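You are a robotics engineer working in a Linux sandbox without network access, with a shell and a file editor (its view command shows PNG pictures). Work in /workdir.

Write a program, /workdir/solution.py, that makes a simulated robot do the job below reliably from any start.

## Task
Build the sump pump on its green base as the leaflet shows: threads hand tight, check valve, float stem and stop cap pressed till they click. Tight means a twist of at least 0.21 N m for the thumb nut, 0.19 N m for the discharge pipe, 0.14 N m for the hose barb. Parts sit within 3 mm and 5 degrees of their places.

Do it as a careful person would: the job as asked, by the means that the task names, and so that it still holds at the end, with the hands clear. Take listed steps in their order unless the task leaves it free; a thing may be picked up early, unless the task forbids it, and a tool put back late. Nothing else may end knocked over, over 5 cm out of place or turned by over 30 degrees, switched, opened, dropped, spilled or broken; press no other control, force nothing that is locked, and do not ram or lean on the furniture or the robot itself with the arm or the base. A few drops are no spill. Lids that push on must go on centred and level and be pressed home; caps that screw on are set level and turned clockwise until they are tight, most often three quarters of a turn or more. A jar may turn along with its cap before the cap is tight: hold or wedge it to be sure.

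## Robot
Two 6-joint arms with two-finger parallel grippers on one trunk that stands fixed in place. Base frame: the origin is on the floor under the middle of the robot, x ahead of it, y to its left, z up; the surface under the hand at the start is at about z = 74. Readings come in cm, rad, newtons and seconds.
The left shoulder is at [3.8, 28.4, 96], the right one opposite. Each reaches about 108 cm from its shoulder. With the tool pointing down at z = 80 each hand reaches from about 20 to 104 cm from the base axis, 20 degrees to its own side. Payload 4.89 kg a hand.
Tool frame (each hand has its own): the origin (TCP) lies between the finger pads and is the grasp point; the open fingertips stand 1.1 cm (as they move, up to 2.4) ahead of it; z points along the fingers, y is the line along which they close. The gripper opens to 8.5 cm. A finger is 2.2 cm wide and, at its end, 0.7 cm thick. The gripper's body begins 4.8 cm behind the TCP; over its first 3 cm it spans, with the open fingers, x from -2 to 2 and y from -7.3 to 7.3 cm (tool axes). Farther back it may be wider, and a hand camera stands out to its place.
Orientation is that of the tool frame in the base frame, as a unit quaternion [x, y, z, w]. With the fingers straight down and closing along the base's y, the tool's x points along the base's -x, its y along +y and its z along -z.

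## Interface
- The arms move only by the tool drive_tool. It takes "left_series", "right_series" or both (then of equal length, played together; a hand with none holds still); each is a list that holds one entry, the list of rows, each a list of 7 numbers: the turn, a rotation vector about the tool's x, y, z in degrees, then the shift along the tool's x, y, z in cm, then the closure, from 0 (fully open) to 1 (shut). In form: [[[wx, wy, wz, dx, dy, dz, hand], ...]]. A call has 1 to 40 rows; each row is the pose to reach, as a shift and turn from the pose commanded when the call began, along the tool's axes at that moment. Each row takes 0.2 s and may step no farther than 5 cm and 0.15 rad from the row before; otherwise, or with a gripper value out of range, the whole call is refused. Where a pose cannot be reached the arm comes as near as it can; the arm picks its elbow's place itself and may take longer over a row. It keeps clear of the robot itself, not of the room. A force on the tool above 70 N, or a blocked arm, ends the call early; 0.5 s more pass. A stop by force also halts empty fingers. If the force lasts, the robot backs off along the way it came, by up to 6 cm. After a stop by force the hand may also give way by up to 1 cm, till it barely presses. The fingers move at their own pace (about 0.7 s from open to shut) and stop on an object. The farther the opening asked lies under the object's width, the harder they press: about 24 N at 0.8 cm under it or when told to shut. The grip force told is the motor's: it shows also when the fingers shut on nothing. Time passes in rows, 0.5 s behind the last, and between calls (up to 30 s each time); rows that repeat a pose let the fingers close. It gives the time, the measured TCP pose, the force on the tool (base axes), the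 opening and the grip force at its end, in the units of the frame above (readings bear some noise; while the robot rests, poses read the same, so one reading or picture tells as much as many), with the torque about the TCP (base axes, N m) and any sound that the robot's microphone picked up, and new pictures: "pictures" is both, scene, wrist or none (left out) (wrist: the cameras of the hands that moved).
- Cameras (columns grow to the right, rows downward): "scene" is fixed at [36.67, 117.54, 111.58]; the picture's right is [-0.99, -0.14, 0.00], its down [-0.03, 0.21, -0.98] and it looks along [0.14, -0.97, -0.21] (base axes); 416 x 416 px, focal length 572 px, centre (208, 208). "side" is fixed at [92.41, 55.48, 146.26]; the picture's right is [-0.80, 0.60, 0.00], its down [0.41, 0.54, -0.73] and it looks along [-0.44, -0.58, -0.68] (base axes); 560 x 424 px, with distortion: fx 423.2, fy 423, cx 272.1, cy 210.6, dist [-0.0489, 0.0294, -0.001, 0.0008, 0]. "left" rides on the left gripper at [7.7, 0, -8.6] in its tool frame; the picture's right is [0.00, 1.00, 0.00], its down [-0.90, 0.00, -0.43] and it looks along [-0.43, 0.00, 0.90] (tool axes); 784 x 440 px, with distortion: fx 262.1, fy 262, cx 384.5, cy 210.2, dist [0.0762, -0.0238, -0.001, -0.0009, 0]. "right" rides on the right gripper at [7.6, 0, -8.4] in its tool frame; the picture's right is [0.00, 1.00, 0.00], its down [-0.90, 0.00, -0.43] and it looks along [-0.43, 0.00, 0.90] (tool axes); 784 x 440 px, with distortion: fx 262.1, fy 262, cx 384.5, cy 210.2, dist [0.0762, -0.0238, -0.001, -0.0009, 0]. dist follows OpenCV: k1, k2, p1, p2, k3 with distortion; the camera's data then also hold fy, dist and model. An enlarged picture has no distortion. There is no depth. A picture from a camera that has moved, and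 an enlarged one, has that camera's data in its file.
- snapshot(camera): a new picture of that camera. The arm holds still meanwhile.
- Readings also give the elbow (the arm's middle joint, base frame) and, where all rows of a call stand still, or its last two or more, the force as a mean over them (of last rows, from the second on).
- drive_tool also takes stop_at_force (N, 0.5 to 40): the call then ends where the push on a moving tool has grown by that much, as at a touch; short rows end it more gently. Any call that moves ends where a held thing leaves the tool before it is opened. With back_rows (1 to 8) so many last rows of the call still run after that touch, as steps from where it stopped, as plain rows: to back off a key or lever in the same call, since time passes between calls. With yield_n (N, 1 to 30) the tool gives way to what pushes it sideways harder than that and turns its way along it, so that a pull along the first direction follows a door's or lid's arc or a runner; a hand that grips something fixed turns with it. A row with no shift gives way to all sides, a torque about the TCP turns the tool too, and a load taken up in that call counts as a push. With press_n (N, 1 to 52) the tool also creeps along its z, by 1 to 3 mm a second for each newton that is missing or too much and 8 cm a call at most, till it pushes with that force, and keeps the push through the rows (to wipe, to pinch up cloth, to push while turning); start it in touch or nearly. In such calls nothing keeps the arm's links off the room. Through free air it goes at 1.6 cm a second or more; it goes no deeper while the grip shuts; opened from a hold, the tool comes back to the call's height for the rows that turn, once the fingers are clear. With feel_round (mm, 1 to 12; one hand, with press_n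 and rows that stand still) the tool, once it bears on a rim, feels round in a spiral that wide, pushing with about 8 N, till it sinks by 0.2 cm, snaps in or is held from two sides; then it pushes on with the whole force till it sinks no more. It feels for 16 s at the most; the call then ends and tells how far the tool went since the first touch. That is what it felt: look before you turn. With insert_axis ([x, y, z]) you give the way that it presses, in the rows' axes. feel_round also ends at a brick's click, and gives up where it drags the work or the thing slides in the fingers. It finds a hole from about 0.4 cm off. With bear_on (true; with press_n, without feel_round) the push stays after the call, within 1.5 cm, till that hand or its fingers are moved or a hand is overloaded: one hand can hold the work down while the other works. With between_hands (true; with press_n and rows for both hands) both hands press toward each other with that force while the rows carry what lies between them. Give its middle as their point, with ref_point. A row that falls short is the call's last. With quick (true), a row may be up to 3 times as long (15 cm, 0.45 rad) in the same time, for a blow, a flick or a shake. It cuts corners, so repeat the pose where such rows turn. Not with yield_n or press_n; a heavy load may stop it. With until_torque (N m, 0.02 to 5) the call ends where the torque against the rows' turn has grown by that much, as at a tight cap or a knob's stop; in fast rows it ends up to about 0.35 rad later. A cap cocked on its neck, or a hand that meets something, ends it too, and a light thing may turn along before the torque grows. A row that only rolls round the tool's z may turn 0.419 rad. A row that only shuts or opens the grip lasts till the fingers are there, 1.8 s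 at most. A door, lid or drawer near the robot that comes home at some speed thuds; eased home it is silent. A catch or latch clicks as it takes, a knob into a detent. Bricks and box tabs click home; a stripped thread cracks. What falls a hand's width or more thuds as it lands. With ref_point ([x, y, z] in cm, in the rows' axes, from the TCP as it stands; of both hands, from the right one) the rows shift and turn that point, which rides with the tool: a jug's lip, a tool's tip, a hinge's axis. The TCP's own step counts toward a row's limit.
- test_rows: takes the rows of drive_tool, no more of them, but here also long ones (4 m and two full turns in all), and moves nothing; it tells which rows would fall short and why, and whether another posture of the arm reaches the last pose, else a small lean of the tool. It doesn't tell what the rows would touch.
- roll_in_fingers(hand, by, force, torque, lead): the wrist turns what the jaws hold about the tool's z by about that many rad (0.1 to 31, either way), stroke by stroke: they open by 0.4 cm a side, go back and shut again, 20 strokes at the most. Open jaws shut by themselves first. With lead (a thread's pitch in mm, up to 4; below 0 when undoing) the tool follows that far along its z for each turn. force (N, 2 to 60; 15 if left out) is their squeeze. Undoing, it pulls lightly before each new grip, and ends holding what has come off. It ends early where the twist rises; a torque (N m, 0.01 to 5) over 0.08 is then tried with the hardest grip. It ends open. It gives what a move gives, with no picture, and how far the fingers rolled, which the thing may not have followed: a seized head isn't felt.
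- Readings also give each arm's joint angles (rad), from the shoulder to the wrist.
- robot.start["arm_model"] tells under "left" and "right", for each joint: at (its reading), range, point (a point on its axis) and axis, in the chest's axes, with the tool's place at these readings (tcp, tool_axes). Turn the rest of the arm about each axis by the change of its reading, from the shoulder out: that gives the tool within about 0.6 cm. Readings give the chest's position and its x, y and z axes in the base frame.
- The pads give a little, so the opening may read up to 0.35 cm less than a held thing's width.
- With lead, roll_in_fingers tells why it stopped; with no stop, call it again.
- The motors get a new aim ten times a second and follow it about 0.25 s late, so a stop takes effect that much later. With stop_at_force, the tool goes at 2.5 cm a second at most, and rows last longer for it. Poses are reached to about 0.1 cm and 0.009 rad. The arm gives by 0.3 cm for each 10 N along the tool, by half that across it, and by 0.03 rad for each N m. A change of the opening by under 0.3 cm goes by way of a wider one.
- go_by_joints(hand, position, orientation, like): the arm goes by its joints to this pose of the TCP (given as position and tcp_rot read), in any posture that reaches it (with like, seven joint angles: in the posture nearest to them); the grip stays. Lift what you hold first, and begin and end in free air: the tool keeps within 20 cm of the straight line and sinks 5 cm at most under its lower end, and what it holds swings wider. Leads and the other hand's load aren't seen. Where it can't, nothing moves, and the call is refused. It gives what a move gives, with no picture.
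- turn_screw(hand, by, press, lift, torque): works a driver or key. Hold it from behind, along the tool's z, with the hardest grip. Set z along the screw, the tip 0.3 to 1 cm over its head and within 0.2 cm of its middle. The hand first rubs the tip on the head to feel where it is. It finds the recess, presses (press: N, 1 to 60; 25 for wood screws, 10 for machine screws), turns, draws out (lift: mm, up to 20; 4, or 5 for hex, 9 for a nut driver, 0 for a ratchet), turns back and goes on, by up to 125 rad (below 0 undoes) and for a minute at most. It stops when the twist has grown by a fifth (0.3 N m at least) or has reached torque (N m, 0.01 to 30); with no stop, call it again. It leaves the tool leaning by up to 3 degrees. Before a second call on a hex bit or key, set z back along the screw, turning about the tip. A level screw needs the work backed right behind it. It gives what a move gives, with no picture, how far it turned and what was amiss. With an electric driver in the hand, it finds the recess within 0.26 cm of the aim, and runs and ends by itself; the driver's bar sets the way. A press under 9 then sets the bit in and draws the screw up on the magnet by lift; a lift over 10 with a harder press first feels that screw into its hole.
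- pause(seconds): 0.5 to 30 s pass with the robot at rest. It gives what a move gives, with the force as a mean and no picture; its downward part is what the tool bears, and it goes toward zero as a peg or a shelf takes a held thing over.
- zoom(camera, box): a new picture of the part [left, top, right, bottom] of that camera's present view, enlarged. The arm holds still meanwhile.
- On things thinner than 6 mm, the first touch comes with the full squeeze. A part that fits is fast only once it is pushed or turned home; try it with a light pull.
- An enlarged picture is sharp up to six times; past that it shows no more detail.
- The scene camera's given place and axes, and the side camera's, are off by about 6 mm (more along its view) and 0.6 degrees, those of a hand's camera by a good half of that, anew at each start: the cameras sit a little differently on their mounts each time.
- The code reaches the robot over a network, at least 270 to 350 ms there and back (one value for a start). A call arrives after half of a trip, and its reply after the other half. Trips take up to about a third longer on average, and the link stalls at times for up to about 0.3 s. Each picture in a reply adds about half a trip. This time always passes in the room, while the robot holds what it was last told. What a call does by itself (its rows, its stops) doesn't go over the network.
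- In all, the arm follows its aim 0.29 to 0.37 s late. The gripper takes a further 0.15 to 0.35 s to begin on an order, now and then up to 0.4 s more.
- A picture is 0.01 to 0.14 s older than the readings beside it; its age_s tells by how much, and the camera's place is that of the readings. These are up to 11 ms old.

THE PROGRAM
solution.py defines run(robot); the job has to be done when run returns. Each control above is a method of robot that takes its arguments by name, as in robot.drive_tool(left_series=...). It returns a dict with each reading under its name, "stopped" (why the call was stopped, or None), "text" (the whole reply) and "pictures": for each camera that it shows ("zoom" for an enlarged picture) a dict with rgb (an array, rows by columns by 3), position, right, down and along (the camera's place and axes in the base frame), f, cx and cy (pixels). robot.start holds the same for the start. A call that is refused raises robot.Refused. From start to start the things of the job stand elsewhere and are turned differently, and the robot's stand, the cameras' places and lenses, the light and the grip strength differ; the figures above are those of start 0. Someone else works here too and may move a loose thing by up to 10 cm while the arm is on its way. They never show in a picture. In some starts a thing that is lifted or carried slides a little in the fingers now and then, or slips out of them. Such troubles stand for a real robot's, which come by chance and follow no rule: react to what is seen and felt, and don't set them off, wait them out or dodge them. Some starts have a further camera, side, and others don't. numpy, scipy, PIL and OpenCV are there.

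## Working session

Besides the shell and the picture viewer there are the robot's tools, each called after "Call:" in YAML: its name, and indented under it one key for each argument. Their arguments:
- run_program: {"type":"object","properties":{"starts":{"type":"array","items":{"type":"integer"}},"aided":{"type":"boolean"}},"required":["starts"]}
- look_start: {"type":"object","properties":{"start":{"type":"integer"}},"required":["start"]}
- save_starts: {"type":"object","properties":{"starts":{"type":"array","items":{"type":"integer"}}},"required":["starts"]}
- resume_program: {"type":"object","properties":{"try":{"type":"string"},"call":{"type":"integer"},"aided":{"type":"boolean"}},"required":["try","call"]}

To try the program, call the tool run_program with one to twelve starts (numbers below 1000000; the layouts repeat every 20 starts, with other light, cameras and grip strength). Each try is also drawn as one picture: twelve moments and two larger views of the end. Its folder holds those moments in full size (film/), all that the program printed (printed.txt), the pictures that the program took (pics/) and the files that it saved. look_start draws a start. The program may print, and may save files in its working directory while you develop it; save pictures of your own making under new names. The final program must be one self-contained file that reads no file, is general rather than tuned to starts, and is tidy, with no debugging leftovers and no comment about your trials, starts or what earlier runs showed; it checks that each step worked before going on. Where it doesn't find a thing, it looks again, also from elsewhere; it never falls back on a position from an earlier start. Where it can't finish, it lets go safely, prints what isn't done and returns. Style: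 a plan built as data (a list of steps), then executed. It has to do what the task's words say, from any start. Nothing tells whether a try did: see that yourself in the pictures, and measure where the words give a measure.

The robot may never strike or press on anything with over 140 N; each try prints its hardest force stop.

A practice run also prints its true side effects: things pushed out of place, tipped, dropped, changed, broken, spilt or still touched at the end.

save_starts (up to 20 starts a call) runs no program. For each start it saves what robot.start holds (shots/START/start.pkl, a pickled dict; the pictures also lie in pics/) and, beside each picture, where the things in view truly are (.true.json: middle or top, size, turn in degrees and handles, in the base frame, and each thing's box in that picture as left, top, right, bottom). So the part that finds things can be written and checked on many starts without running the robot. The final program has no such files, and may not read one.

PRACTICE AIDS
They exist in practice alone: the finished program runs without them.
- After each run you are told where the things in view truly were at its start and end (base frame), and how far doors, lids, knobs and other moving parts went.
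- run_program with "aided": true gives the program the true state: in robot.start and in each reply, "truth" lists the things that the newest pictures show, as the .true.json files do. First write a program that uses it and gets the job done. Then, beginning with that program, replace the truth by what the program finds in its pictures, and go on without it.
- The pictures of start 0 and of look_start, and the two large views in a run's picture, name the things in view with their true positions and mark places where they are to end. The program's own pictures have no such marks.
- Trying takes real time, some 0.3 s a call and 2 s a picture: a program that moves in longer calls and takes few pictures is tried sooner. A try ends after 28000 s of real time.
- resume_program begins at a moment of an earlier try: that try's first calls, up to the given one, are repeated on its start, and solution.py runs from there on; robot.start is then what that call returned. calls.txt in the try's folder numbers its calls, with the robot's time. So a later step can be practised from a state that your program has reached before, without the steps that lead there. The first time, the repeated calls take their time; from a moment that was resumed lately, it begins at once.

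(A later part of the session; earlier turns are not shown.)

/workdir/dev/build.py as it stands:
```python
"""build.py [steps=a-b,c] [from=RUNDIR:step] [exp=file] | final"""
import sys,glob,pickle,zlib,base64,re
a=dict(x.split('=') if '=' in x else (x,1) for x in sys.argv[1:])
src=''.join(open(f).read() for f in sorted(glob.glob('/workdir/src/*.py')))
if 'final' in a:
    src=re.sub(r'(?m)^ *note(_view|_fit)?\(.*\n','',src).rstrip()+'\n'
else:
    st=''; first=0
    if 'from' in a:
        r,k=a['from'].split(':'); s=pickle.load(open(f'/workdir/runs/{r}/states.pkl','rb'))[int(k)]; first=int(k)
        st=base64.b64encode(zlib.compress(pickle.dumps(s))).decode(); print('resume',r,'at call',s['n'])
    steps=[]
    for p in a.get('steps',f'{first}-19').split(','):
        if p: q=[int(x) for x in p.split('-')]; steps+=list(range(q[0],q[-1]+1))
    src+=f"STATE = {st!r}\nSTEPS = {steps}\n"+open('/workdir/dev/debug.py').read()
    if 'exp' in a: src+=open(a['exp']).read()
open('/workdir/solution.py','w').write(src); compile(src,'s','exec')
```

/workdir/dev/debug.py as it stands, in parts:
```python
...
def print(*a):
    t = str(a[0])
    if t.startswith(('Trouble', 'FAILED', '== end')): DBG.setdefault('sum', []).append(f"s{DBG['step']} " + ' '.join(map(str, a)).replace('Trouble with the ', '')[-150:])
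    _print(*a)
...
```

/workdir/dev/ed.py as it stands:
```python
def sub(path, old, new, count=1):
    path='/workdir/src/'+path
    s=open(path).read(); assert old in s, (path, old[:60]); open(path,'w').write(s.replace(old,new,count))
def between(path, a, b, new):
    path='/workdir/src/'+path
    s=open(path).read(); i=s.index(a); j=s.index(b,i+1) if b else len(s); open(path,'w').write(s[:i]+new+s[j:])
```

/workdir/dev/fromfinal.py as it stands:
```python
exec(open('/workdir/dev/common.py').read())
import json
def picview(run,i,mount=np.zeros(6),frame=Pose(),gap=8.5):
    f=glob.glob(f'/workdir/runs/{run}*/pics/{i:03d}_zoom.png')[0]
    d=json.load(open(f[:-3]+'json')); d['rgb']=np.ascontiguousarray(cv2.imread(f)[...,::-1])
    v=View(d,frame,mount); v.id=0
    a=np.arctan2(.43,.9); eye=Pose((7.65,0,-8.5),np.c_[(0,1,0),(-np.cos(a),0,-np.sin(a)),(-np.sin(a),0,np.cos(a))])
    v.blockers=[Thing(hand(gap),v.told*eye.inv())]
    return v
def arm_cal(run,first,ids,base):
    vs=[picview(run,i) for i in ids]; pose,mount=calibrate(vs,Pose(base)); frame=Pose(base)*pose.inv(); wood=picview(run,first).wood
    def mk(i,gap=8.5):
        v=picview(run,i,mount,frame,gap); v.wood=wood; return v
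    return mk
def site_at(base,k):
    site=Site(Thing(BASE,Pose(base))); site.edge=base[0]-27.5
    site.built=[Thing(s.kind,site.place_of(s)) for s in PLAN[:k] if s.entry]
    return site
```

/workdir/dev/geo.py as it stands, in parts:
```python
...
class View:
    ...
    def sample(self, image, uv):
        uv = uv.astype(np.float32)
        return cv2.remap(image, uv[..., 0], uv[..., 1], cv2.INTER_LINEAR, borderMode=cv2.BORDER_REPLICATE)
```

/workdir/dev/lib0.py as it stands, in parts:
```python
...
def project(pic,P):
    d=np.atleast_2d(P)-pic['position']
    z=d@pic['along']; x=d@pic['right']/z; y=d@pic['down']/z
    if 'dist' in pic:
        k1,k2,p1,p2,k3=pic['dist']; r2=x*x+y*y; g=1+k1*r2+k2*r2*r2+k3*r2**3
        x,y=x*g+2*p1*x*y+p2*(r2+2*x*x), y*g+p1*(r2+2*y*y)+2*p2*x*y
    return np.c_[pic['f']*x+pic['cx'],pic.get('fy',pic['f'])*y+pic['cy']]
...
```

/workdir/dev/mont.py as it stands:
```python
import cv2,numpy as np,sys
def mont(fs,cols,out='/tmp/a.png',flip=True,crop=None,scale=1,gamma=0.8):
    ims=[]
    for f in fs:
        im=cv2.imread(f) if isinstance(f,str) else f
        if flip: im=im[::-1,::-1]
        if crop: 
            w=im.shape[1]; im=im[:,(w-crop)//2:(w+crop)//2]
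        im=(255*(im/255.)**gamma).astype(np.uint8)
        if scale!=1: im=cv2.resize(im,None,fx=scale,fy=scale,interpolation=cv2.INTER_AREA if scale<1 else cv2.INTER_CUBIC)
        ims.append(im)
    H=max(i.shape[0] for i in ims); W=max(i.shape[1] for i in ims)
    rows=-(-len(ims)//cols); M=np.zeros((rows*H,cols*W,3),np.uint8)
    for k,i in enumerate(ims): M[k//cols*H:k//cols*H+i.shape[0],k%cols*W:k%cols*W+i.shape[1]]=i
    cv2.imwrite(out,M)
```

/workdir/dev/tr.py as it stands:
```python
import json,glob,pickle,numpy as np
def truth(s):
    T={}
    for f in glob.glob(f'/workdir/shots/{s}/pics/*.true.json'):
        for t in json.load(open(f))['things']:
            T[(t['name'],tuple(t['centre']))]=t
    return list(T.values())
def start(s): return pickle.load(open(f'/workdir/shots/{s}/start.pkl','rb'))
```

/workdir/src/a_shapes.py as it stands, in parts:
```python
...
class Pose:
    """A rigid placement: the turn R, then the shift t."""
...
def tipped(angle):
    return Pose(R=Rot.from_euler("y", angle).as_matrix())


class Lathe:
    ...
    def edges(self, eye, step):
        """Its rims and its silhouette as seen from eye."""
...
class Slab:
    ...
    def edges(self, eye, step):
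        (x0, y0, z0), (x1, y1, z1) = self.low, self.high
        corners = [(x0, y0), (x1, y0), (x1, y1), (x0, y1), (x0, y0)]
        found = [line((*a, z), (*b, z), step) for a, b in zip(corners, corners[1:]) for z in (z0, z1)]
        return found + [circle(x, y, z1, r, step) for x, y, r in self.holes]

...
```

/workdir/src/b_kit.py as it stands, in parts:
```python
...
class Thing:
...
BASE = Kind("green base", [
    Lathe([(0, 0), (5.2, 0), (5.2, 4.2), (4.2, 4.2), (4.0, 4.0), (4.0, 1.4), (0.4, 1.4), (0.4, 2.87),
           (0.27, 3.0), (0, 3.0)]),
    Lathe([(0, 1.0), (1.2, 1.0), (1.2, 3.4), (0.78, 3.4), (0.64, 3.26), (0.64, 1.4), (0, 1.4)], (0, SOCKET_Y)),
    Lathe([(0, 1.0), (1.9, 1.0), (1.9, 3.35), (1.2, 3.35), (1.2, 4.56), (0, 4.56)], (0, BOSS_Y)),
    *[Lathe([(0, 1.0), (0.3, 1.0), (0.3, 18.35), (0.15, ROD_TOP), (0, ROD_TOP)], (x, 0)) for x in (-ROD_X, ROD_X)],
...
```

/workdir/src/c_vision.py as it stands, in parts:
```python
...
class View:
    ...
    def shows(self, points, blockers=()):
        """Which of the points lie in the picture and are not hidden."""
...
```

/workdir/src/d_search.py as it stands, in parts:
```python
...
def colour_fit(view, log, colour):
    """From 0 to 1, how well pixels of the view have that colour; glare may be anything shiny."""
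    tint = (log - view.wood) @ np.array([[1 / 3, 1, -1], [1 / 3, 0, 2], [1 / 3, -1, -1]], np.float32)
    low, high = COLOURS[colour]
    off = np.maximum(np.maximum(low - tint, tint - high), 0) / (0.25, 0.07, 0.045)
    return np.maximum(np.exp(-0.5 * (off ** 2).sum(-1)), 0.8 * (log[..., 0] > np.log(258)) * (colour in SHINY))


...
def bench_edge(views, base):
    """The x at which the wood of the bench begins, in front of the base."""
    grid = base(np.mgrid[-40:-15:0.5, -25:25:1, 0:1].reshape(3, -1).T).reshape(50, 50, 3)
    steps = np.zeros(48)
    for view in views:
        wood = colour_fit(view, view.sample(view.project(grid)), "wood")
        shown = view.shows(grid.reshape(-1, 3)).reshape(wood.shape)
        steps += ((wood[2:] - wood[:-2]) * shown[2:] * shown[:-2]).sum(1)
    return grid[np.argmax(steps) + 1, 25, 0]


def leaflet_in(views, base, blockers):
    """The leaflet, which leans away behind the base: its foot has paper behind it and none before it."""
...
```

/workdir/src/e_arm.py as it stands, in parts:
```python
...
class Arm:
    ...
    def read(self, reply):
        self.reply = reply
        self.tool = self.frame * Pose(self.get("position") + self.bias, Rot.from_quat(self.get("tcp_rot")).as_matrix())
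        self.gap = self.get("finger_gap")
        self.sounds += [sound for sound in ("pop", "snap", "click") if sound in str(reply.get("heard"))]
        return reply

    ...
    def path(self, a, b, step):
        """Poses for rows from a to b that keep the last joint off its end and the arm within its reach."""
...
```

View /tmp/a.png

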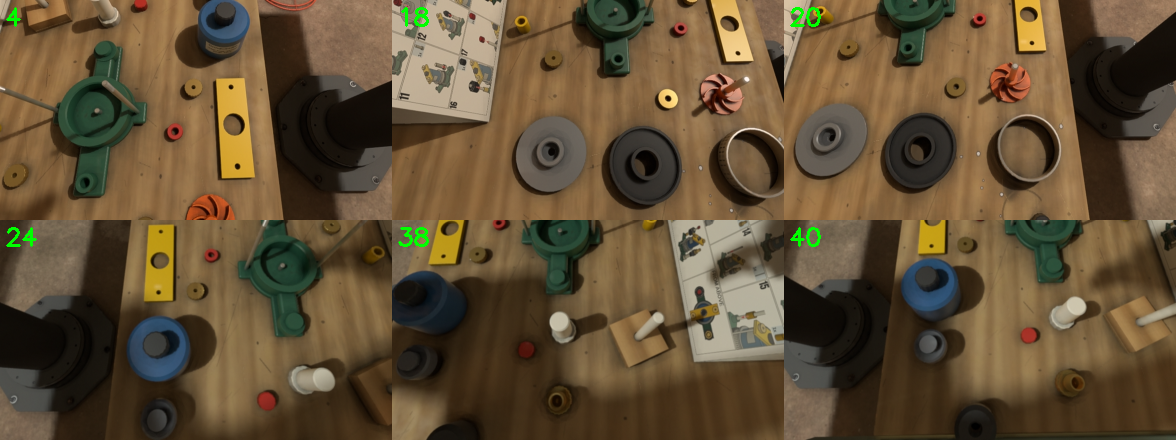

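```bash
cd /workdir; export OMP_NUM_THREADS=1 OPENBLAS_NUM_THREADS=1; head -20 dev/common.py; cat > dev/edges.py <<'E'
exec(open('/workdir/dev/fromfinal.py').read())
import os,pickle
BASES={0:(67.5,.5),1:(62.5,-4.5),2:(57.5,5.5),3:(62.5,-9.5),4:(62.5,5.5),5:(57.5,5.5),6:(57.5,-4.5),7:(62.5,10.5),8:(57.5,.5),9:(57.5,.5),10:(62.5,.5),11:(57.5,.5),12:(67.5,.5),13:(62.5,-4.5),14:(62.5,.5),15:(57.5,-4.5),16:(62.5,10.5),17:(57.5,-4.5),18:(72.5,5.5),19:(67.5,.5)}
def survey_views(run):
    ids=sorted(int(os.path.basename(f).split('_')[0]) for f in glob.glob(f'/workdir/runs/{run}/pics/*_zoom.png'))[:14]
    if len(ids)<14: return None
    vs=[]
    for k in (0,7):
        w=None
        for i in (ids[k],ids[k+5],ids[k+6]):
            v=picview(run+'/../'+run,i); w=v.wood if w is None else w; v.wood=w; vs.append(v)
    return vs
RUNS=[os.path.basename(r) for r in sorted(glob.glob('/workdir/runs/0[23][0-9]_*')) if os.path.basename(r)[:3] in ('029','030','033','035','036','037')]
if __name__=='__main__':
    for run in RUNS:
        vs=survey_views(run)
        if not vs: continue
        n=int(run.split('start')[1]); b=Pose((*BASES[n%20],74))
        print(f"{n}:{bench_edge(vs,b)-b.t[0]:.1f}",end=' ',flush=True)
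E
time python3 dev/edges.py
```

```text
import pickle,glob,sys,time
sys.path.insert(0,'/workdir/dev')
from tr import truth,start
from mont import mont
exec(''.join(open(f).read() for f in sorted(glob.glob('/workdir/src/*.py'))))
exec(open('/workdir/dev/debug.py').read())
KINDS=[s.kind for s in PLAN]
def toview(d,mount=None,gap=8.5,frame=Pose()):
    t,R=d['told']; K=d['K']
    rgb=d['rgb'] if 'rgb' in d else cv2.imdecode(np.frombuffer(d['png'],np.uint8),1)
    v=View(dict(right=R[:,0],down=R[:,1],along=R[:,2],position=t,f=K[0,0],fy=K[1,1],cx=K[0,2],cy=K[1,2],rgb=rgb),frame,d.get('mount',np.zeros(6)) if mount is None else mount)
    v.blockers=[Thing(hand(d.get('gap',gap)),v.told*Pose(*d['eye']).inv())]
    v.side=d['side']; v.id=0; v.wood=d.get('wood',v.wood)
    return v
def draw(view,kind,pose,blockers=(),im=None,col=(255,0,255)):
    im=np.ascontiguousarray(view.rgb[...,::-1]) if im is None else im
    t=Trace(view,kind,pose,blockers,0.1)
    for u in t.uv: cv2.circle(im,tuple(np.rint(u*8).astype(int)),6,col,-1,cv2.LINE_AA,3)
    return im
def dbg(run): return pickle.load(open(glob.glob(f'/workdir/runs/{run}*/dbg.pkl')[0],'rb'))Traceback (most recent call last):
  File "/workdir/dev/edges.py", line 19, in <module>
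    print(f"{n}:{bench_edge(vs,b)-b.t[0]:.1f}",end=' ',flush=True)
    ~~~~~^^^^^^^^^^^^^^^^^^^^^^^^^^^^^^^^^^^^^^^^^^^^^^^^^^^^^^^^^
TypeError: print() got an unexpected keyword argument 'end'

real	0m0.883s
user	0m0.603s
sys	0m0.128s
```

```bash
cd /workdir; export OMP_NUM_THREADS=1 OPENBLAS_NUM_THREADS=1; sed -i "s/print(f\"{n}:{bench_edge(vs,b)-b.t\[0\]:.1f}\",end=' ',flush=True)/sys.stdout.write(f\"{n}:{bench_edge(vs,b)-b.t[0]:.1f} \")/" dev/edges.py; time python3 dev/edges.py; sed -n 5,48p src/c_vision.py
```

```text
70:-27.5 71:-27.5 72:-27.5 73:-27.5 74:-27.5 75:-27.0 76:-27.5 77:-27.5 78:-28.0 79:-27.0 80:-27.5 81:-27.5 78:-28.0 82:-28.0 83:-27.5 84:-28.0 85:-27.5 86:-27.5 87:-28.0 88:-28.0 89:-27.0 90:-27.0 91:-27.0 92:-27.5 100:-27.5 101:-28.5 102:-28.0 104:-28.0 105:-28.0 93:-27.0 94:-27.0 95:-27.5 96:-28.0 97:-28.0 98:-27.5 99:-28.0 107:-28.0 108:-27.5 109:-27.0 111:-28.0 113:-27.5 115:-27.5 116:-27.0 118:-27.0 120:-27.5 122:-27.0 123:-27.5 99:-28.0 124:-27.5 125:-27.0 126:-27.5 127:-27.5 128:-27.5 129:-27.5 130:-28.5 131:-27.5 132:-28.5 133:-27.5 134:-27.0 135:-27.5 136:-27.5 137:-26.5 138:-18.0 139:-27.5 140:-27.0 141:-28.5 142:-27.5 146:-27.5 157:-27.5 161:-27.5 163:-28.0 177:-27.5 class View:
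    """A picture without distortion, and its camera as corrected for the error of the mount."""

    def __init__(self, pic, frame, mount):
        u, _, vt = np.linalg.svd(np.c_[pic["right"], pic["down"], pic["along"]])
        self.told = frame * Pose(pic["position"], u @ vt)
        self.camera = self.told.nudged(mount)
        self.K = np.array([[pic["f"], 0, pic["cx"]], [0, pic.get("fy", pic["f"]), pic["cy"]], [0, 0, 1]])
        self.rgb = cv2.undistort(pic["rgb"], self.K, np.array(pic["dist"])) if "dist" in pic else pic["rgb"]
        self.size = np.array(self.rgb.shape[1::-1])
        self.log = np.log(cv2.GaussianBlur(self.rgb.astype(np.float32), (0, 0), 0.7) + 15)
        self.blockers = []      # the hand that carries the camera
        self.wood = np.median(self.log[::8, ::8], axis=(0, 1))

    def project(self, points, camera=None):
        p = (camera or self.camera).inv()(points) @ self.K.T
        return p[..., :2] / np.maximum(p[..., 2:], 1e-3)

    def inside(self, uv, margin=2):
        return ((uv > margin) & (uv < self.size - 1 - margin)).all(-1)

    def sample(self, uv):
        uv = uv.astype(np.float32)
        return cv2.remap(self.log, uv[..., 0], uv[..., 1], cv2.INTER_LINEAR, borderMode=cv2.BORDER_REPLICATE)

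    def scale(self, point):
        """Pixels for each cm at that point."""
        return self.K[0, 0] / max(self.camera.inv()(point)[2], 1.0)

    def shows(self, points, blockers=()):
        """Which of the points lie in the picture and are not hidden."""
        seen = self.inside(self.project(points))
        rays = points - self.camera.t
        near = 1 - 0.12 / np.linalg.norm(rays, axis=1)
        for thing in [*self.blockers, *blockers]:
            seen &= thing.hit(self.camera.t, rays) > near
        return seen

    def from_above(self, corner, shape, z, cell):
        """The picture laid flat on the level z: rows run along x from corner, columns along y."""
        axes = np.array([[0, cell, corner[0]], [cell, 0, corner[1]], [0, 0, z]]) - np.outer(self.camera.t, UP)
        return cv2.warpPerspective(self.log, self.K @ self.camera.R.T @ axes, shape[::-1],
                                   flags=cv2.INTER_LINEAR | cv2.WARP_INVERSE_MAP, borderMode=cv2.BORDER_REPLICATE)

real	0m10.730s
user	0m8.899s
sys	0m0.374s
```

```bash
cd /workdir; export OMP_NUM_THREADS=1 OPENBLAS_NUM_THREADS=1; cat > /tmp/e2.py <<'E'
__name__='x'
exec(open('/workdir/dev/edges.py').read())
def profs(views, base):
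    grid = base(np.mgrid[-40:-15:0.5, -30:30:1, 0:1].reshape(3, -1).T).reshape(50, 60, 3)
    W,G,S=[],[],[]
    for view in views:
        log=view.sample(view.project(grid))
        wood = colour_fit(view, log, "wood")
        shown = view.shows(grid.reshape(-1, 3)).reshape(wood.shape)
        S.append(shown[2:]*shown[:-2]); W.append(wood[2:]-wood[:-2]); G.append(np.linalg.norm(log[2:]-log[:-2],axis=-1))
    W,G,S=(np.hstack(a) for a in (W,G,S))
    n=np.maximum(S.sum(1),40)
    out={'old':(W*S).sum(1)}
    for c in (0.2,0.3,0.45): out[f'clip{c}']=(np.minimum(G,c)**2*S).sum(1)/n
    out['med']=np.array([np.median(g[s]) if s.sum()>20 else 0 for g,s in zip(G,S)])
    out['q30']=np.array([np.quantile(g[s],.3) if s.sum()>20 else 0 for g,s in zip(G,S)])
    out['q20']=np.array([np.quantile(g[s],.2) if s.sum()>20 else 0 for g,s in zip(G,S)])
    H=G+0.3*W
    out['medW']=np.array([np.median(g[s]) if s.sum()>20 else 0 for g,s in zip(H,S)])
    out['q30W']=np.array([np.quantile(g[s],.3) if s.sum()>20 else 0 for g,s in zip(H,S)])
    return grid[1:-1,30,0]-base.t[0],out
res={}
for run in RUNS:
    vs=survey_views(run)
    if not vs: continue
    n=int(run.split('start')[1]); b=Pose((*BASES[n%20],74))
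    x,out=profs(vs,b)
    for k,p in out.items():
        near=abs(x+27.5)<=1.5
        res.setdefault(k,[]).append((p[near].max()/p[abs(x+27.5)>2.5].max(),n,x[p.argmax()]))
for k,r in res.items():
    r.sort(); sys.stdout.write(f"{k}: "+' '.join(f"{a:.2f}({n},{x})" for a,n,x in r[:5])+f" median {r[len(r)//2][0]:.2f} range {min(t[2] for t in r)} {max(t[2] for t in r)}\n")
E
python3 /tmp/e2.py
```

```text
old: 0.89(138,-18.0) 1.06(97,-28.0) 1.13(78,-28.0) 1.14(137,-26.5) 1.18(78,-28.0) median 1.86 range -28.5 -18.0
clip0.2: 0.78(137,-16.5) 0.83(118,-19.0) 0.90(82,-22.5) 0.90(97,-17.0) 0.91(75,-16.5) median 1.11 range -28.5 -16.5
clip0.3: 0.68(137,-16.5) 0.78(75,-16.0) 0.81(118,-19.0) 0.87(97,-17.0) 0.90(86,-20.0) median 1.15 range -28.5 -16.0
clip0.45: 0.65(137,-17.0) 0.69(75,-16.0) 0.84(97,-17.0) 0.86(118,-19.0) 0.87(131,-17.5) median 1.21 range -28.5 -16.0
med: 0.31(137,-17.0) 0.49(75,-16.0) 0.53(97,-18.0) 0.56(131,-17.5) 0.60(91,-17.0) median 1.59 range -28.5 -16.0
q30: 0.47(118,-19.0) 0.56(137,-16.5) 0.61(75,-16.0) 0.65(104,-18.0) 0.69(86,-19.5) median 1.56 range -28.5 -16.0
q20: 0.54(118,-19.0) 0.63(137,-16.5) 0.67(82,-17.0) 0.68(102,-17.0) 0.70(97,-16.5) median 1.47 range -28.5 -16.5
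medW: 0.48(137,-17.0) 0.70(86,-19.5) 0.72(131,-17.5) 0.73(91,-17.0) 0.78(111,-17.5) median 1.91 range -28.5 -16.0
q30W: 0.48(118,-19.0) 0.57(137,-16.0) 0.67(75,-16.0) 0.68(104,-18.0) 0.93(102,-22.5) median 2.55 range -28.5 -16.0
```

```bash
cd /workdir; export OMP_NUM_THREADS=1 OPENBLAS_NUM_THREADS=1; cat > /tmp/e2.py <<'E'
__name__='x'
exec(open('/workdir/dev/edges.py').read())
def profs(views, base):
    grid = base(np.mgrid[-40:-15:0.5, -25:25:1, 0:1].reshape(3, -1).T).reshape(50, 50, 3)
    W,G,S,Wd,Sh=[],[],[],[],[]
    for view in views:
        log=view.sample(view.project(grid))
        wood = colour_fit(view, log, "wood")
        shown = view.shows(grid.reshape(-1, 3)).reshape(wood.shape)
        S.append(shown[2:]*shown[:-2]); W.append(wood[2:]-wood[:-2]); G.append(log[2:]-log[:-2]); Wd.append(wood); Sh.append(shown)
    W,G,S,Wd,Sh=(np.hstack(a) for a in (W,G,S,Wd,Sh))
    out={'old':(W*S).sum(1)}
    g2=G@np.array([-1,2,-1]); rb=G@np.array([1,0,-1]); gb=G@np.array([0,1,-1]); L=G.mean(-1)
    out['rb']=(rb.clip(-.1,.1)*S).sum(1)
    out['gb']=(gb.clip(-.07,.07)*S).sum(1)
    out['L']=(L.clip(-.2,.2)*S).sum(1)
    out['old+gb']=out['old']+out['gb']/.07
    out['old+rb']=out['old']+out['rb']/.1
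    out['old+rb/2']=out['old']+out['rb']/.2
    return grid[1:-1,25,0]-base.t[0],out
res={}
for run in RUNS:
    vs=survey_views(run)
    if not vs: continue
    n=int(run.split('start')[1]); b=Pose((*BASES[n%20],74))
    x,out=profs(vs,b)
    for k,p in out.items():
      for hi in (-15,-21.5):
        near=abs(x+27.5)<=1.5; ok=x<hi
        res.setdefault((k,hi),[]).append((p[near].max()/max(p[ok&(abs(x+27.5)>2.5)].max(),1e-3),n,x[np.where(ok,p,-1e9).argmax()]))
for k,r in res.items():
    r.sort(); sys.stdout.write(f"{k}: "+' '.join(f"{a:.2f}({n},{x})" for a,n,x in r[:3])+f" median {r[len(r)//2][0]:.2f} range {min(t[2] for t in r)} {max(t[2] for t in r)}\n")
E
python3 /tmp/e2.py
```

```text
('old', -15): 0.88(138,-18.0) 1.04(97,-28.0) 1.07(137,-26.5) median 1.72 range -28.5 -18.0
('old', -21.5): 3.10(138,-27.5) 4.19(118,-27.0) 4.80(132,-28.5) median 25.05 range -28.5 -26.5
('rb', -15): 0.75(118,-34.0) 0.93(138,-34.0) 1.08(102,-28.0) median 2.00 range -34.0 -27.0
('rb', -21.5): 0.75(118,-34.0) 0.93(138,-34.0) 1.08(78,-28.5) median 2.00 range -34.0 -27.0
('gb', -15): 0.79(118,-16.5) 1.07(102,-28.0) 1.21(82,-27.0) median 2.12 range -28.5 -16.5
('gb', -21.5): 0.95(118,-34.5) 1.21(138,-27.5) 1.35(127,-28.0) median 2.19 range -34.5 -27.0
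('L', -15): 0.03(123,-16.0) 0.04(83,-16.0) 0.08(163,-16.0) median 0.64 range -28.0 -16.0
('L', -21.5): 0.06(123,-22.0) 0.09(83,-22.0) 0.17(163,-22.5) median 5.23 range -28.0 -22.0
('old+gb', -15): 1.11(118,-27.0) 1.69(138,-27.5) 2.31(104,-28.0) median 4.44 range -28.5 -27.0
('old+gb', -21.5): 1.52(118,-27.0) 1.69(138,-27.5) 2.67(78,-28.0) median 9.52 range -28.5 -27.0
('old+rb', -15): 1.05(118,-27.5) 1.32(138,-27.5) 1.75(78,-28.0) median 4.35 range -28.5 -27.0
('old+rb', -21.5): 1.11(118,-27.5) 1.32(138,-27.5) 1.75(78,-28.0) median 7.06 range -28.5 -27.0
('old+rb/2', -15): 1.30(118,-27.0) 1.42(138,-27.5) 1.83(104,-28.0) median 4.30 range -28.5 -27.0
('old+rb/2', -21.5): 1.59(118,-27.0) 1.67(138,-27.5) 2.55(78,-28.0) median 16.12 range -28.5 -27.0
```

```bash
cd /workdir; export OMP_NUM_THREADS=1 OPENBLAS_NUM_THREADS=1; python3 - <<'E'
exec(open('dev/ed.py').read())
sub('d_search.py','''    """The x at which the wood of the bench begins, in front of the base."""
    grid = base(np.mgrid[-40:-15:0.5, -25:25:1, 0:1].reshape(3, -1).T).reshape(50, 50, 3)
    steps = np.zeros(48)
''','''    """The x at which the wood of the bench begins, in front of the base and of the parts that lie before it."""
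    grid = base(np.mgrid[-40:-21:0.5, -25:25:1, 0:1].reshape(3, -1).T).reshape(-1, 50, 3)
    steps = np.zeros(len(grid) - 2)
''')
E
python3 dev/build.py final && python3 dev/lint.py; cat > /tmp/e3.py <<'E'
__name__='x'
exec(open('/workdir/dev/edges.py').read())
E=[];L={}
for run in RUNS:
    vs=survey_views(run)
    if not vs: continue
    n=int(run.split('start')[1]); b=Pose((*BASES[n%20],74))
    E.append(bench_edge(vs,b)-b.t[0])
    l=leaflet_in(vs,b,[Thing(BASE,b)]).pose
    L.setdefault(n%20,[]).append(f"{l.t[0]-b.t[0]:.1f},{l.t[1]-b.t[1]:.0f},{np.degrees((l*tipped(-0.5)).yaw):.0f}")
sys.stdout.write(f"{min(E)} {max(E)}\n")
for k in sorted(L): sys.stdout.write(f"{k}: {' | '.join(L[k])}\n")
E
time python3 /tmp/e3.py
```

```text
word 1198 """Takes note of a loose part that the views show, and of the block if it is the stem that stands in it."""
unused def run
unused local edges {'eye'}
undefined top x
1969 lines
-28.5 -26.5
0: 19.0,-9,-4 | 19.0,-9,-2 | 19.0,-5,-4 | 19.5,-8,-2
1: 20.0,3,2 | 20.0,2,6 | 20.0,1,4 | 20.0,2,4
2: 19.5,4,2 | 19.5,4,2 | 20.0,4,-0 | 19.5,4,-0
3: 19.5,7,-4 | 19.5,7,-4 | 19.0,7,-4
4: 19.5,0,-2 | 19.5,0,-0 | 19.0,0,-2
5: 19.0,-7,-6 | 18.5,-7,-6 | 18.5,-6,-8
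6: 18.5,3,-0 | 18.5,3,-2 | 19.0,3,-2
7: 20.5,1,-2 | 20.0,1,-0 | 20.0,2,-4
8: 20.0,7,-2 | 20.0,7,-2 | 20.5,8,-2
9: 20.5,0,-2 | 20.5,0,-2 | 20.5,1,-2
10: 19.0,-5,-0 | 18.5,-4,-4 | 18.5,-5,-2
11: 20.0,4,2 | 21.0,2,2 | 21.0,2,2 | 21.0,1,4
12: 18.0,-2,-2 | 18.0,-5,-2 | 17.5,-6,-2
13: 20.0,-6,-2 | 20.0,-6,-2 | 20.5,-5,-2 | 20.0,-5,-2
14: 20.0,11,2 | 20.0,11,2 | 20.5,10,2
15: 18.0,3,4 | 18.5,3,2 | 18.0,3,2 | 17.5,3,4
16: 20.0,0,-8 | 19.5,-1,-6 | 20.0,0,-6 | 19.5,0,-4
17: 20.0,5,6 | 19.5,4,4 | 19.5,5,6 | 19.5,4,6 | 19.5,5,6
18: 20.5,-1,-0 | 20.5,-1,-0 | 21.0,-2,2 | 20.0,-1,2 | 21.0,-1,-0
19: 18.5,5,2 | 18.0,6,4 | 18.0,7,4 | 18.0,6,4
real	0m50.555s
user	0m50.159s
sys	0m0.233s
```

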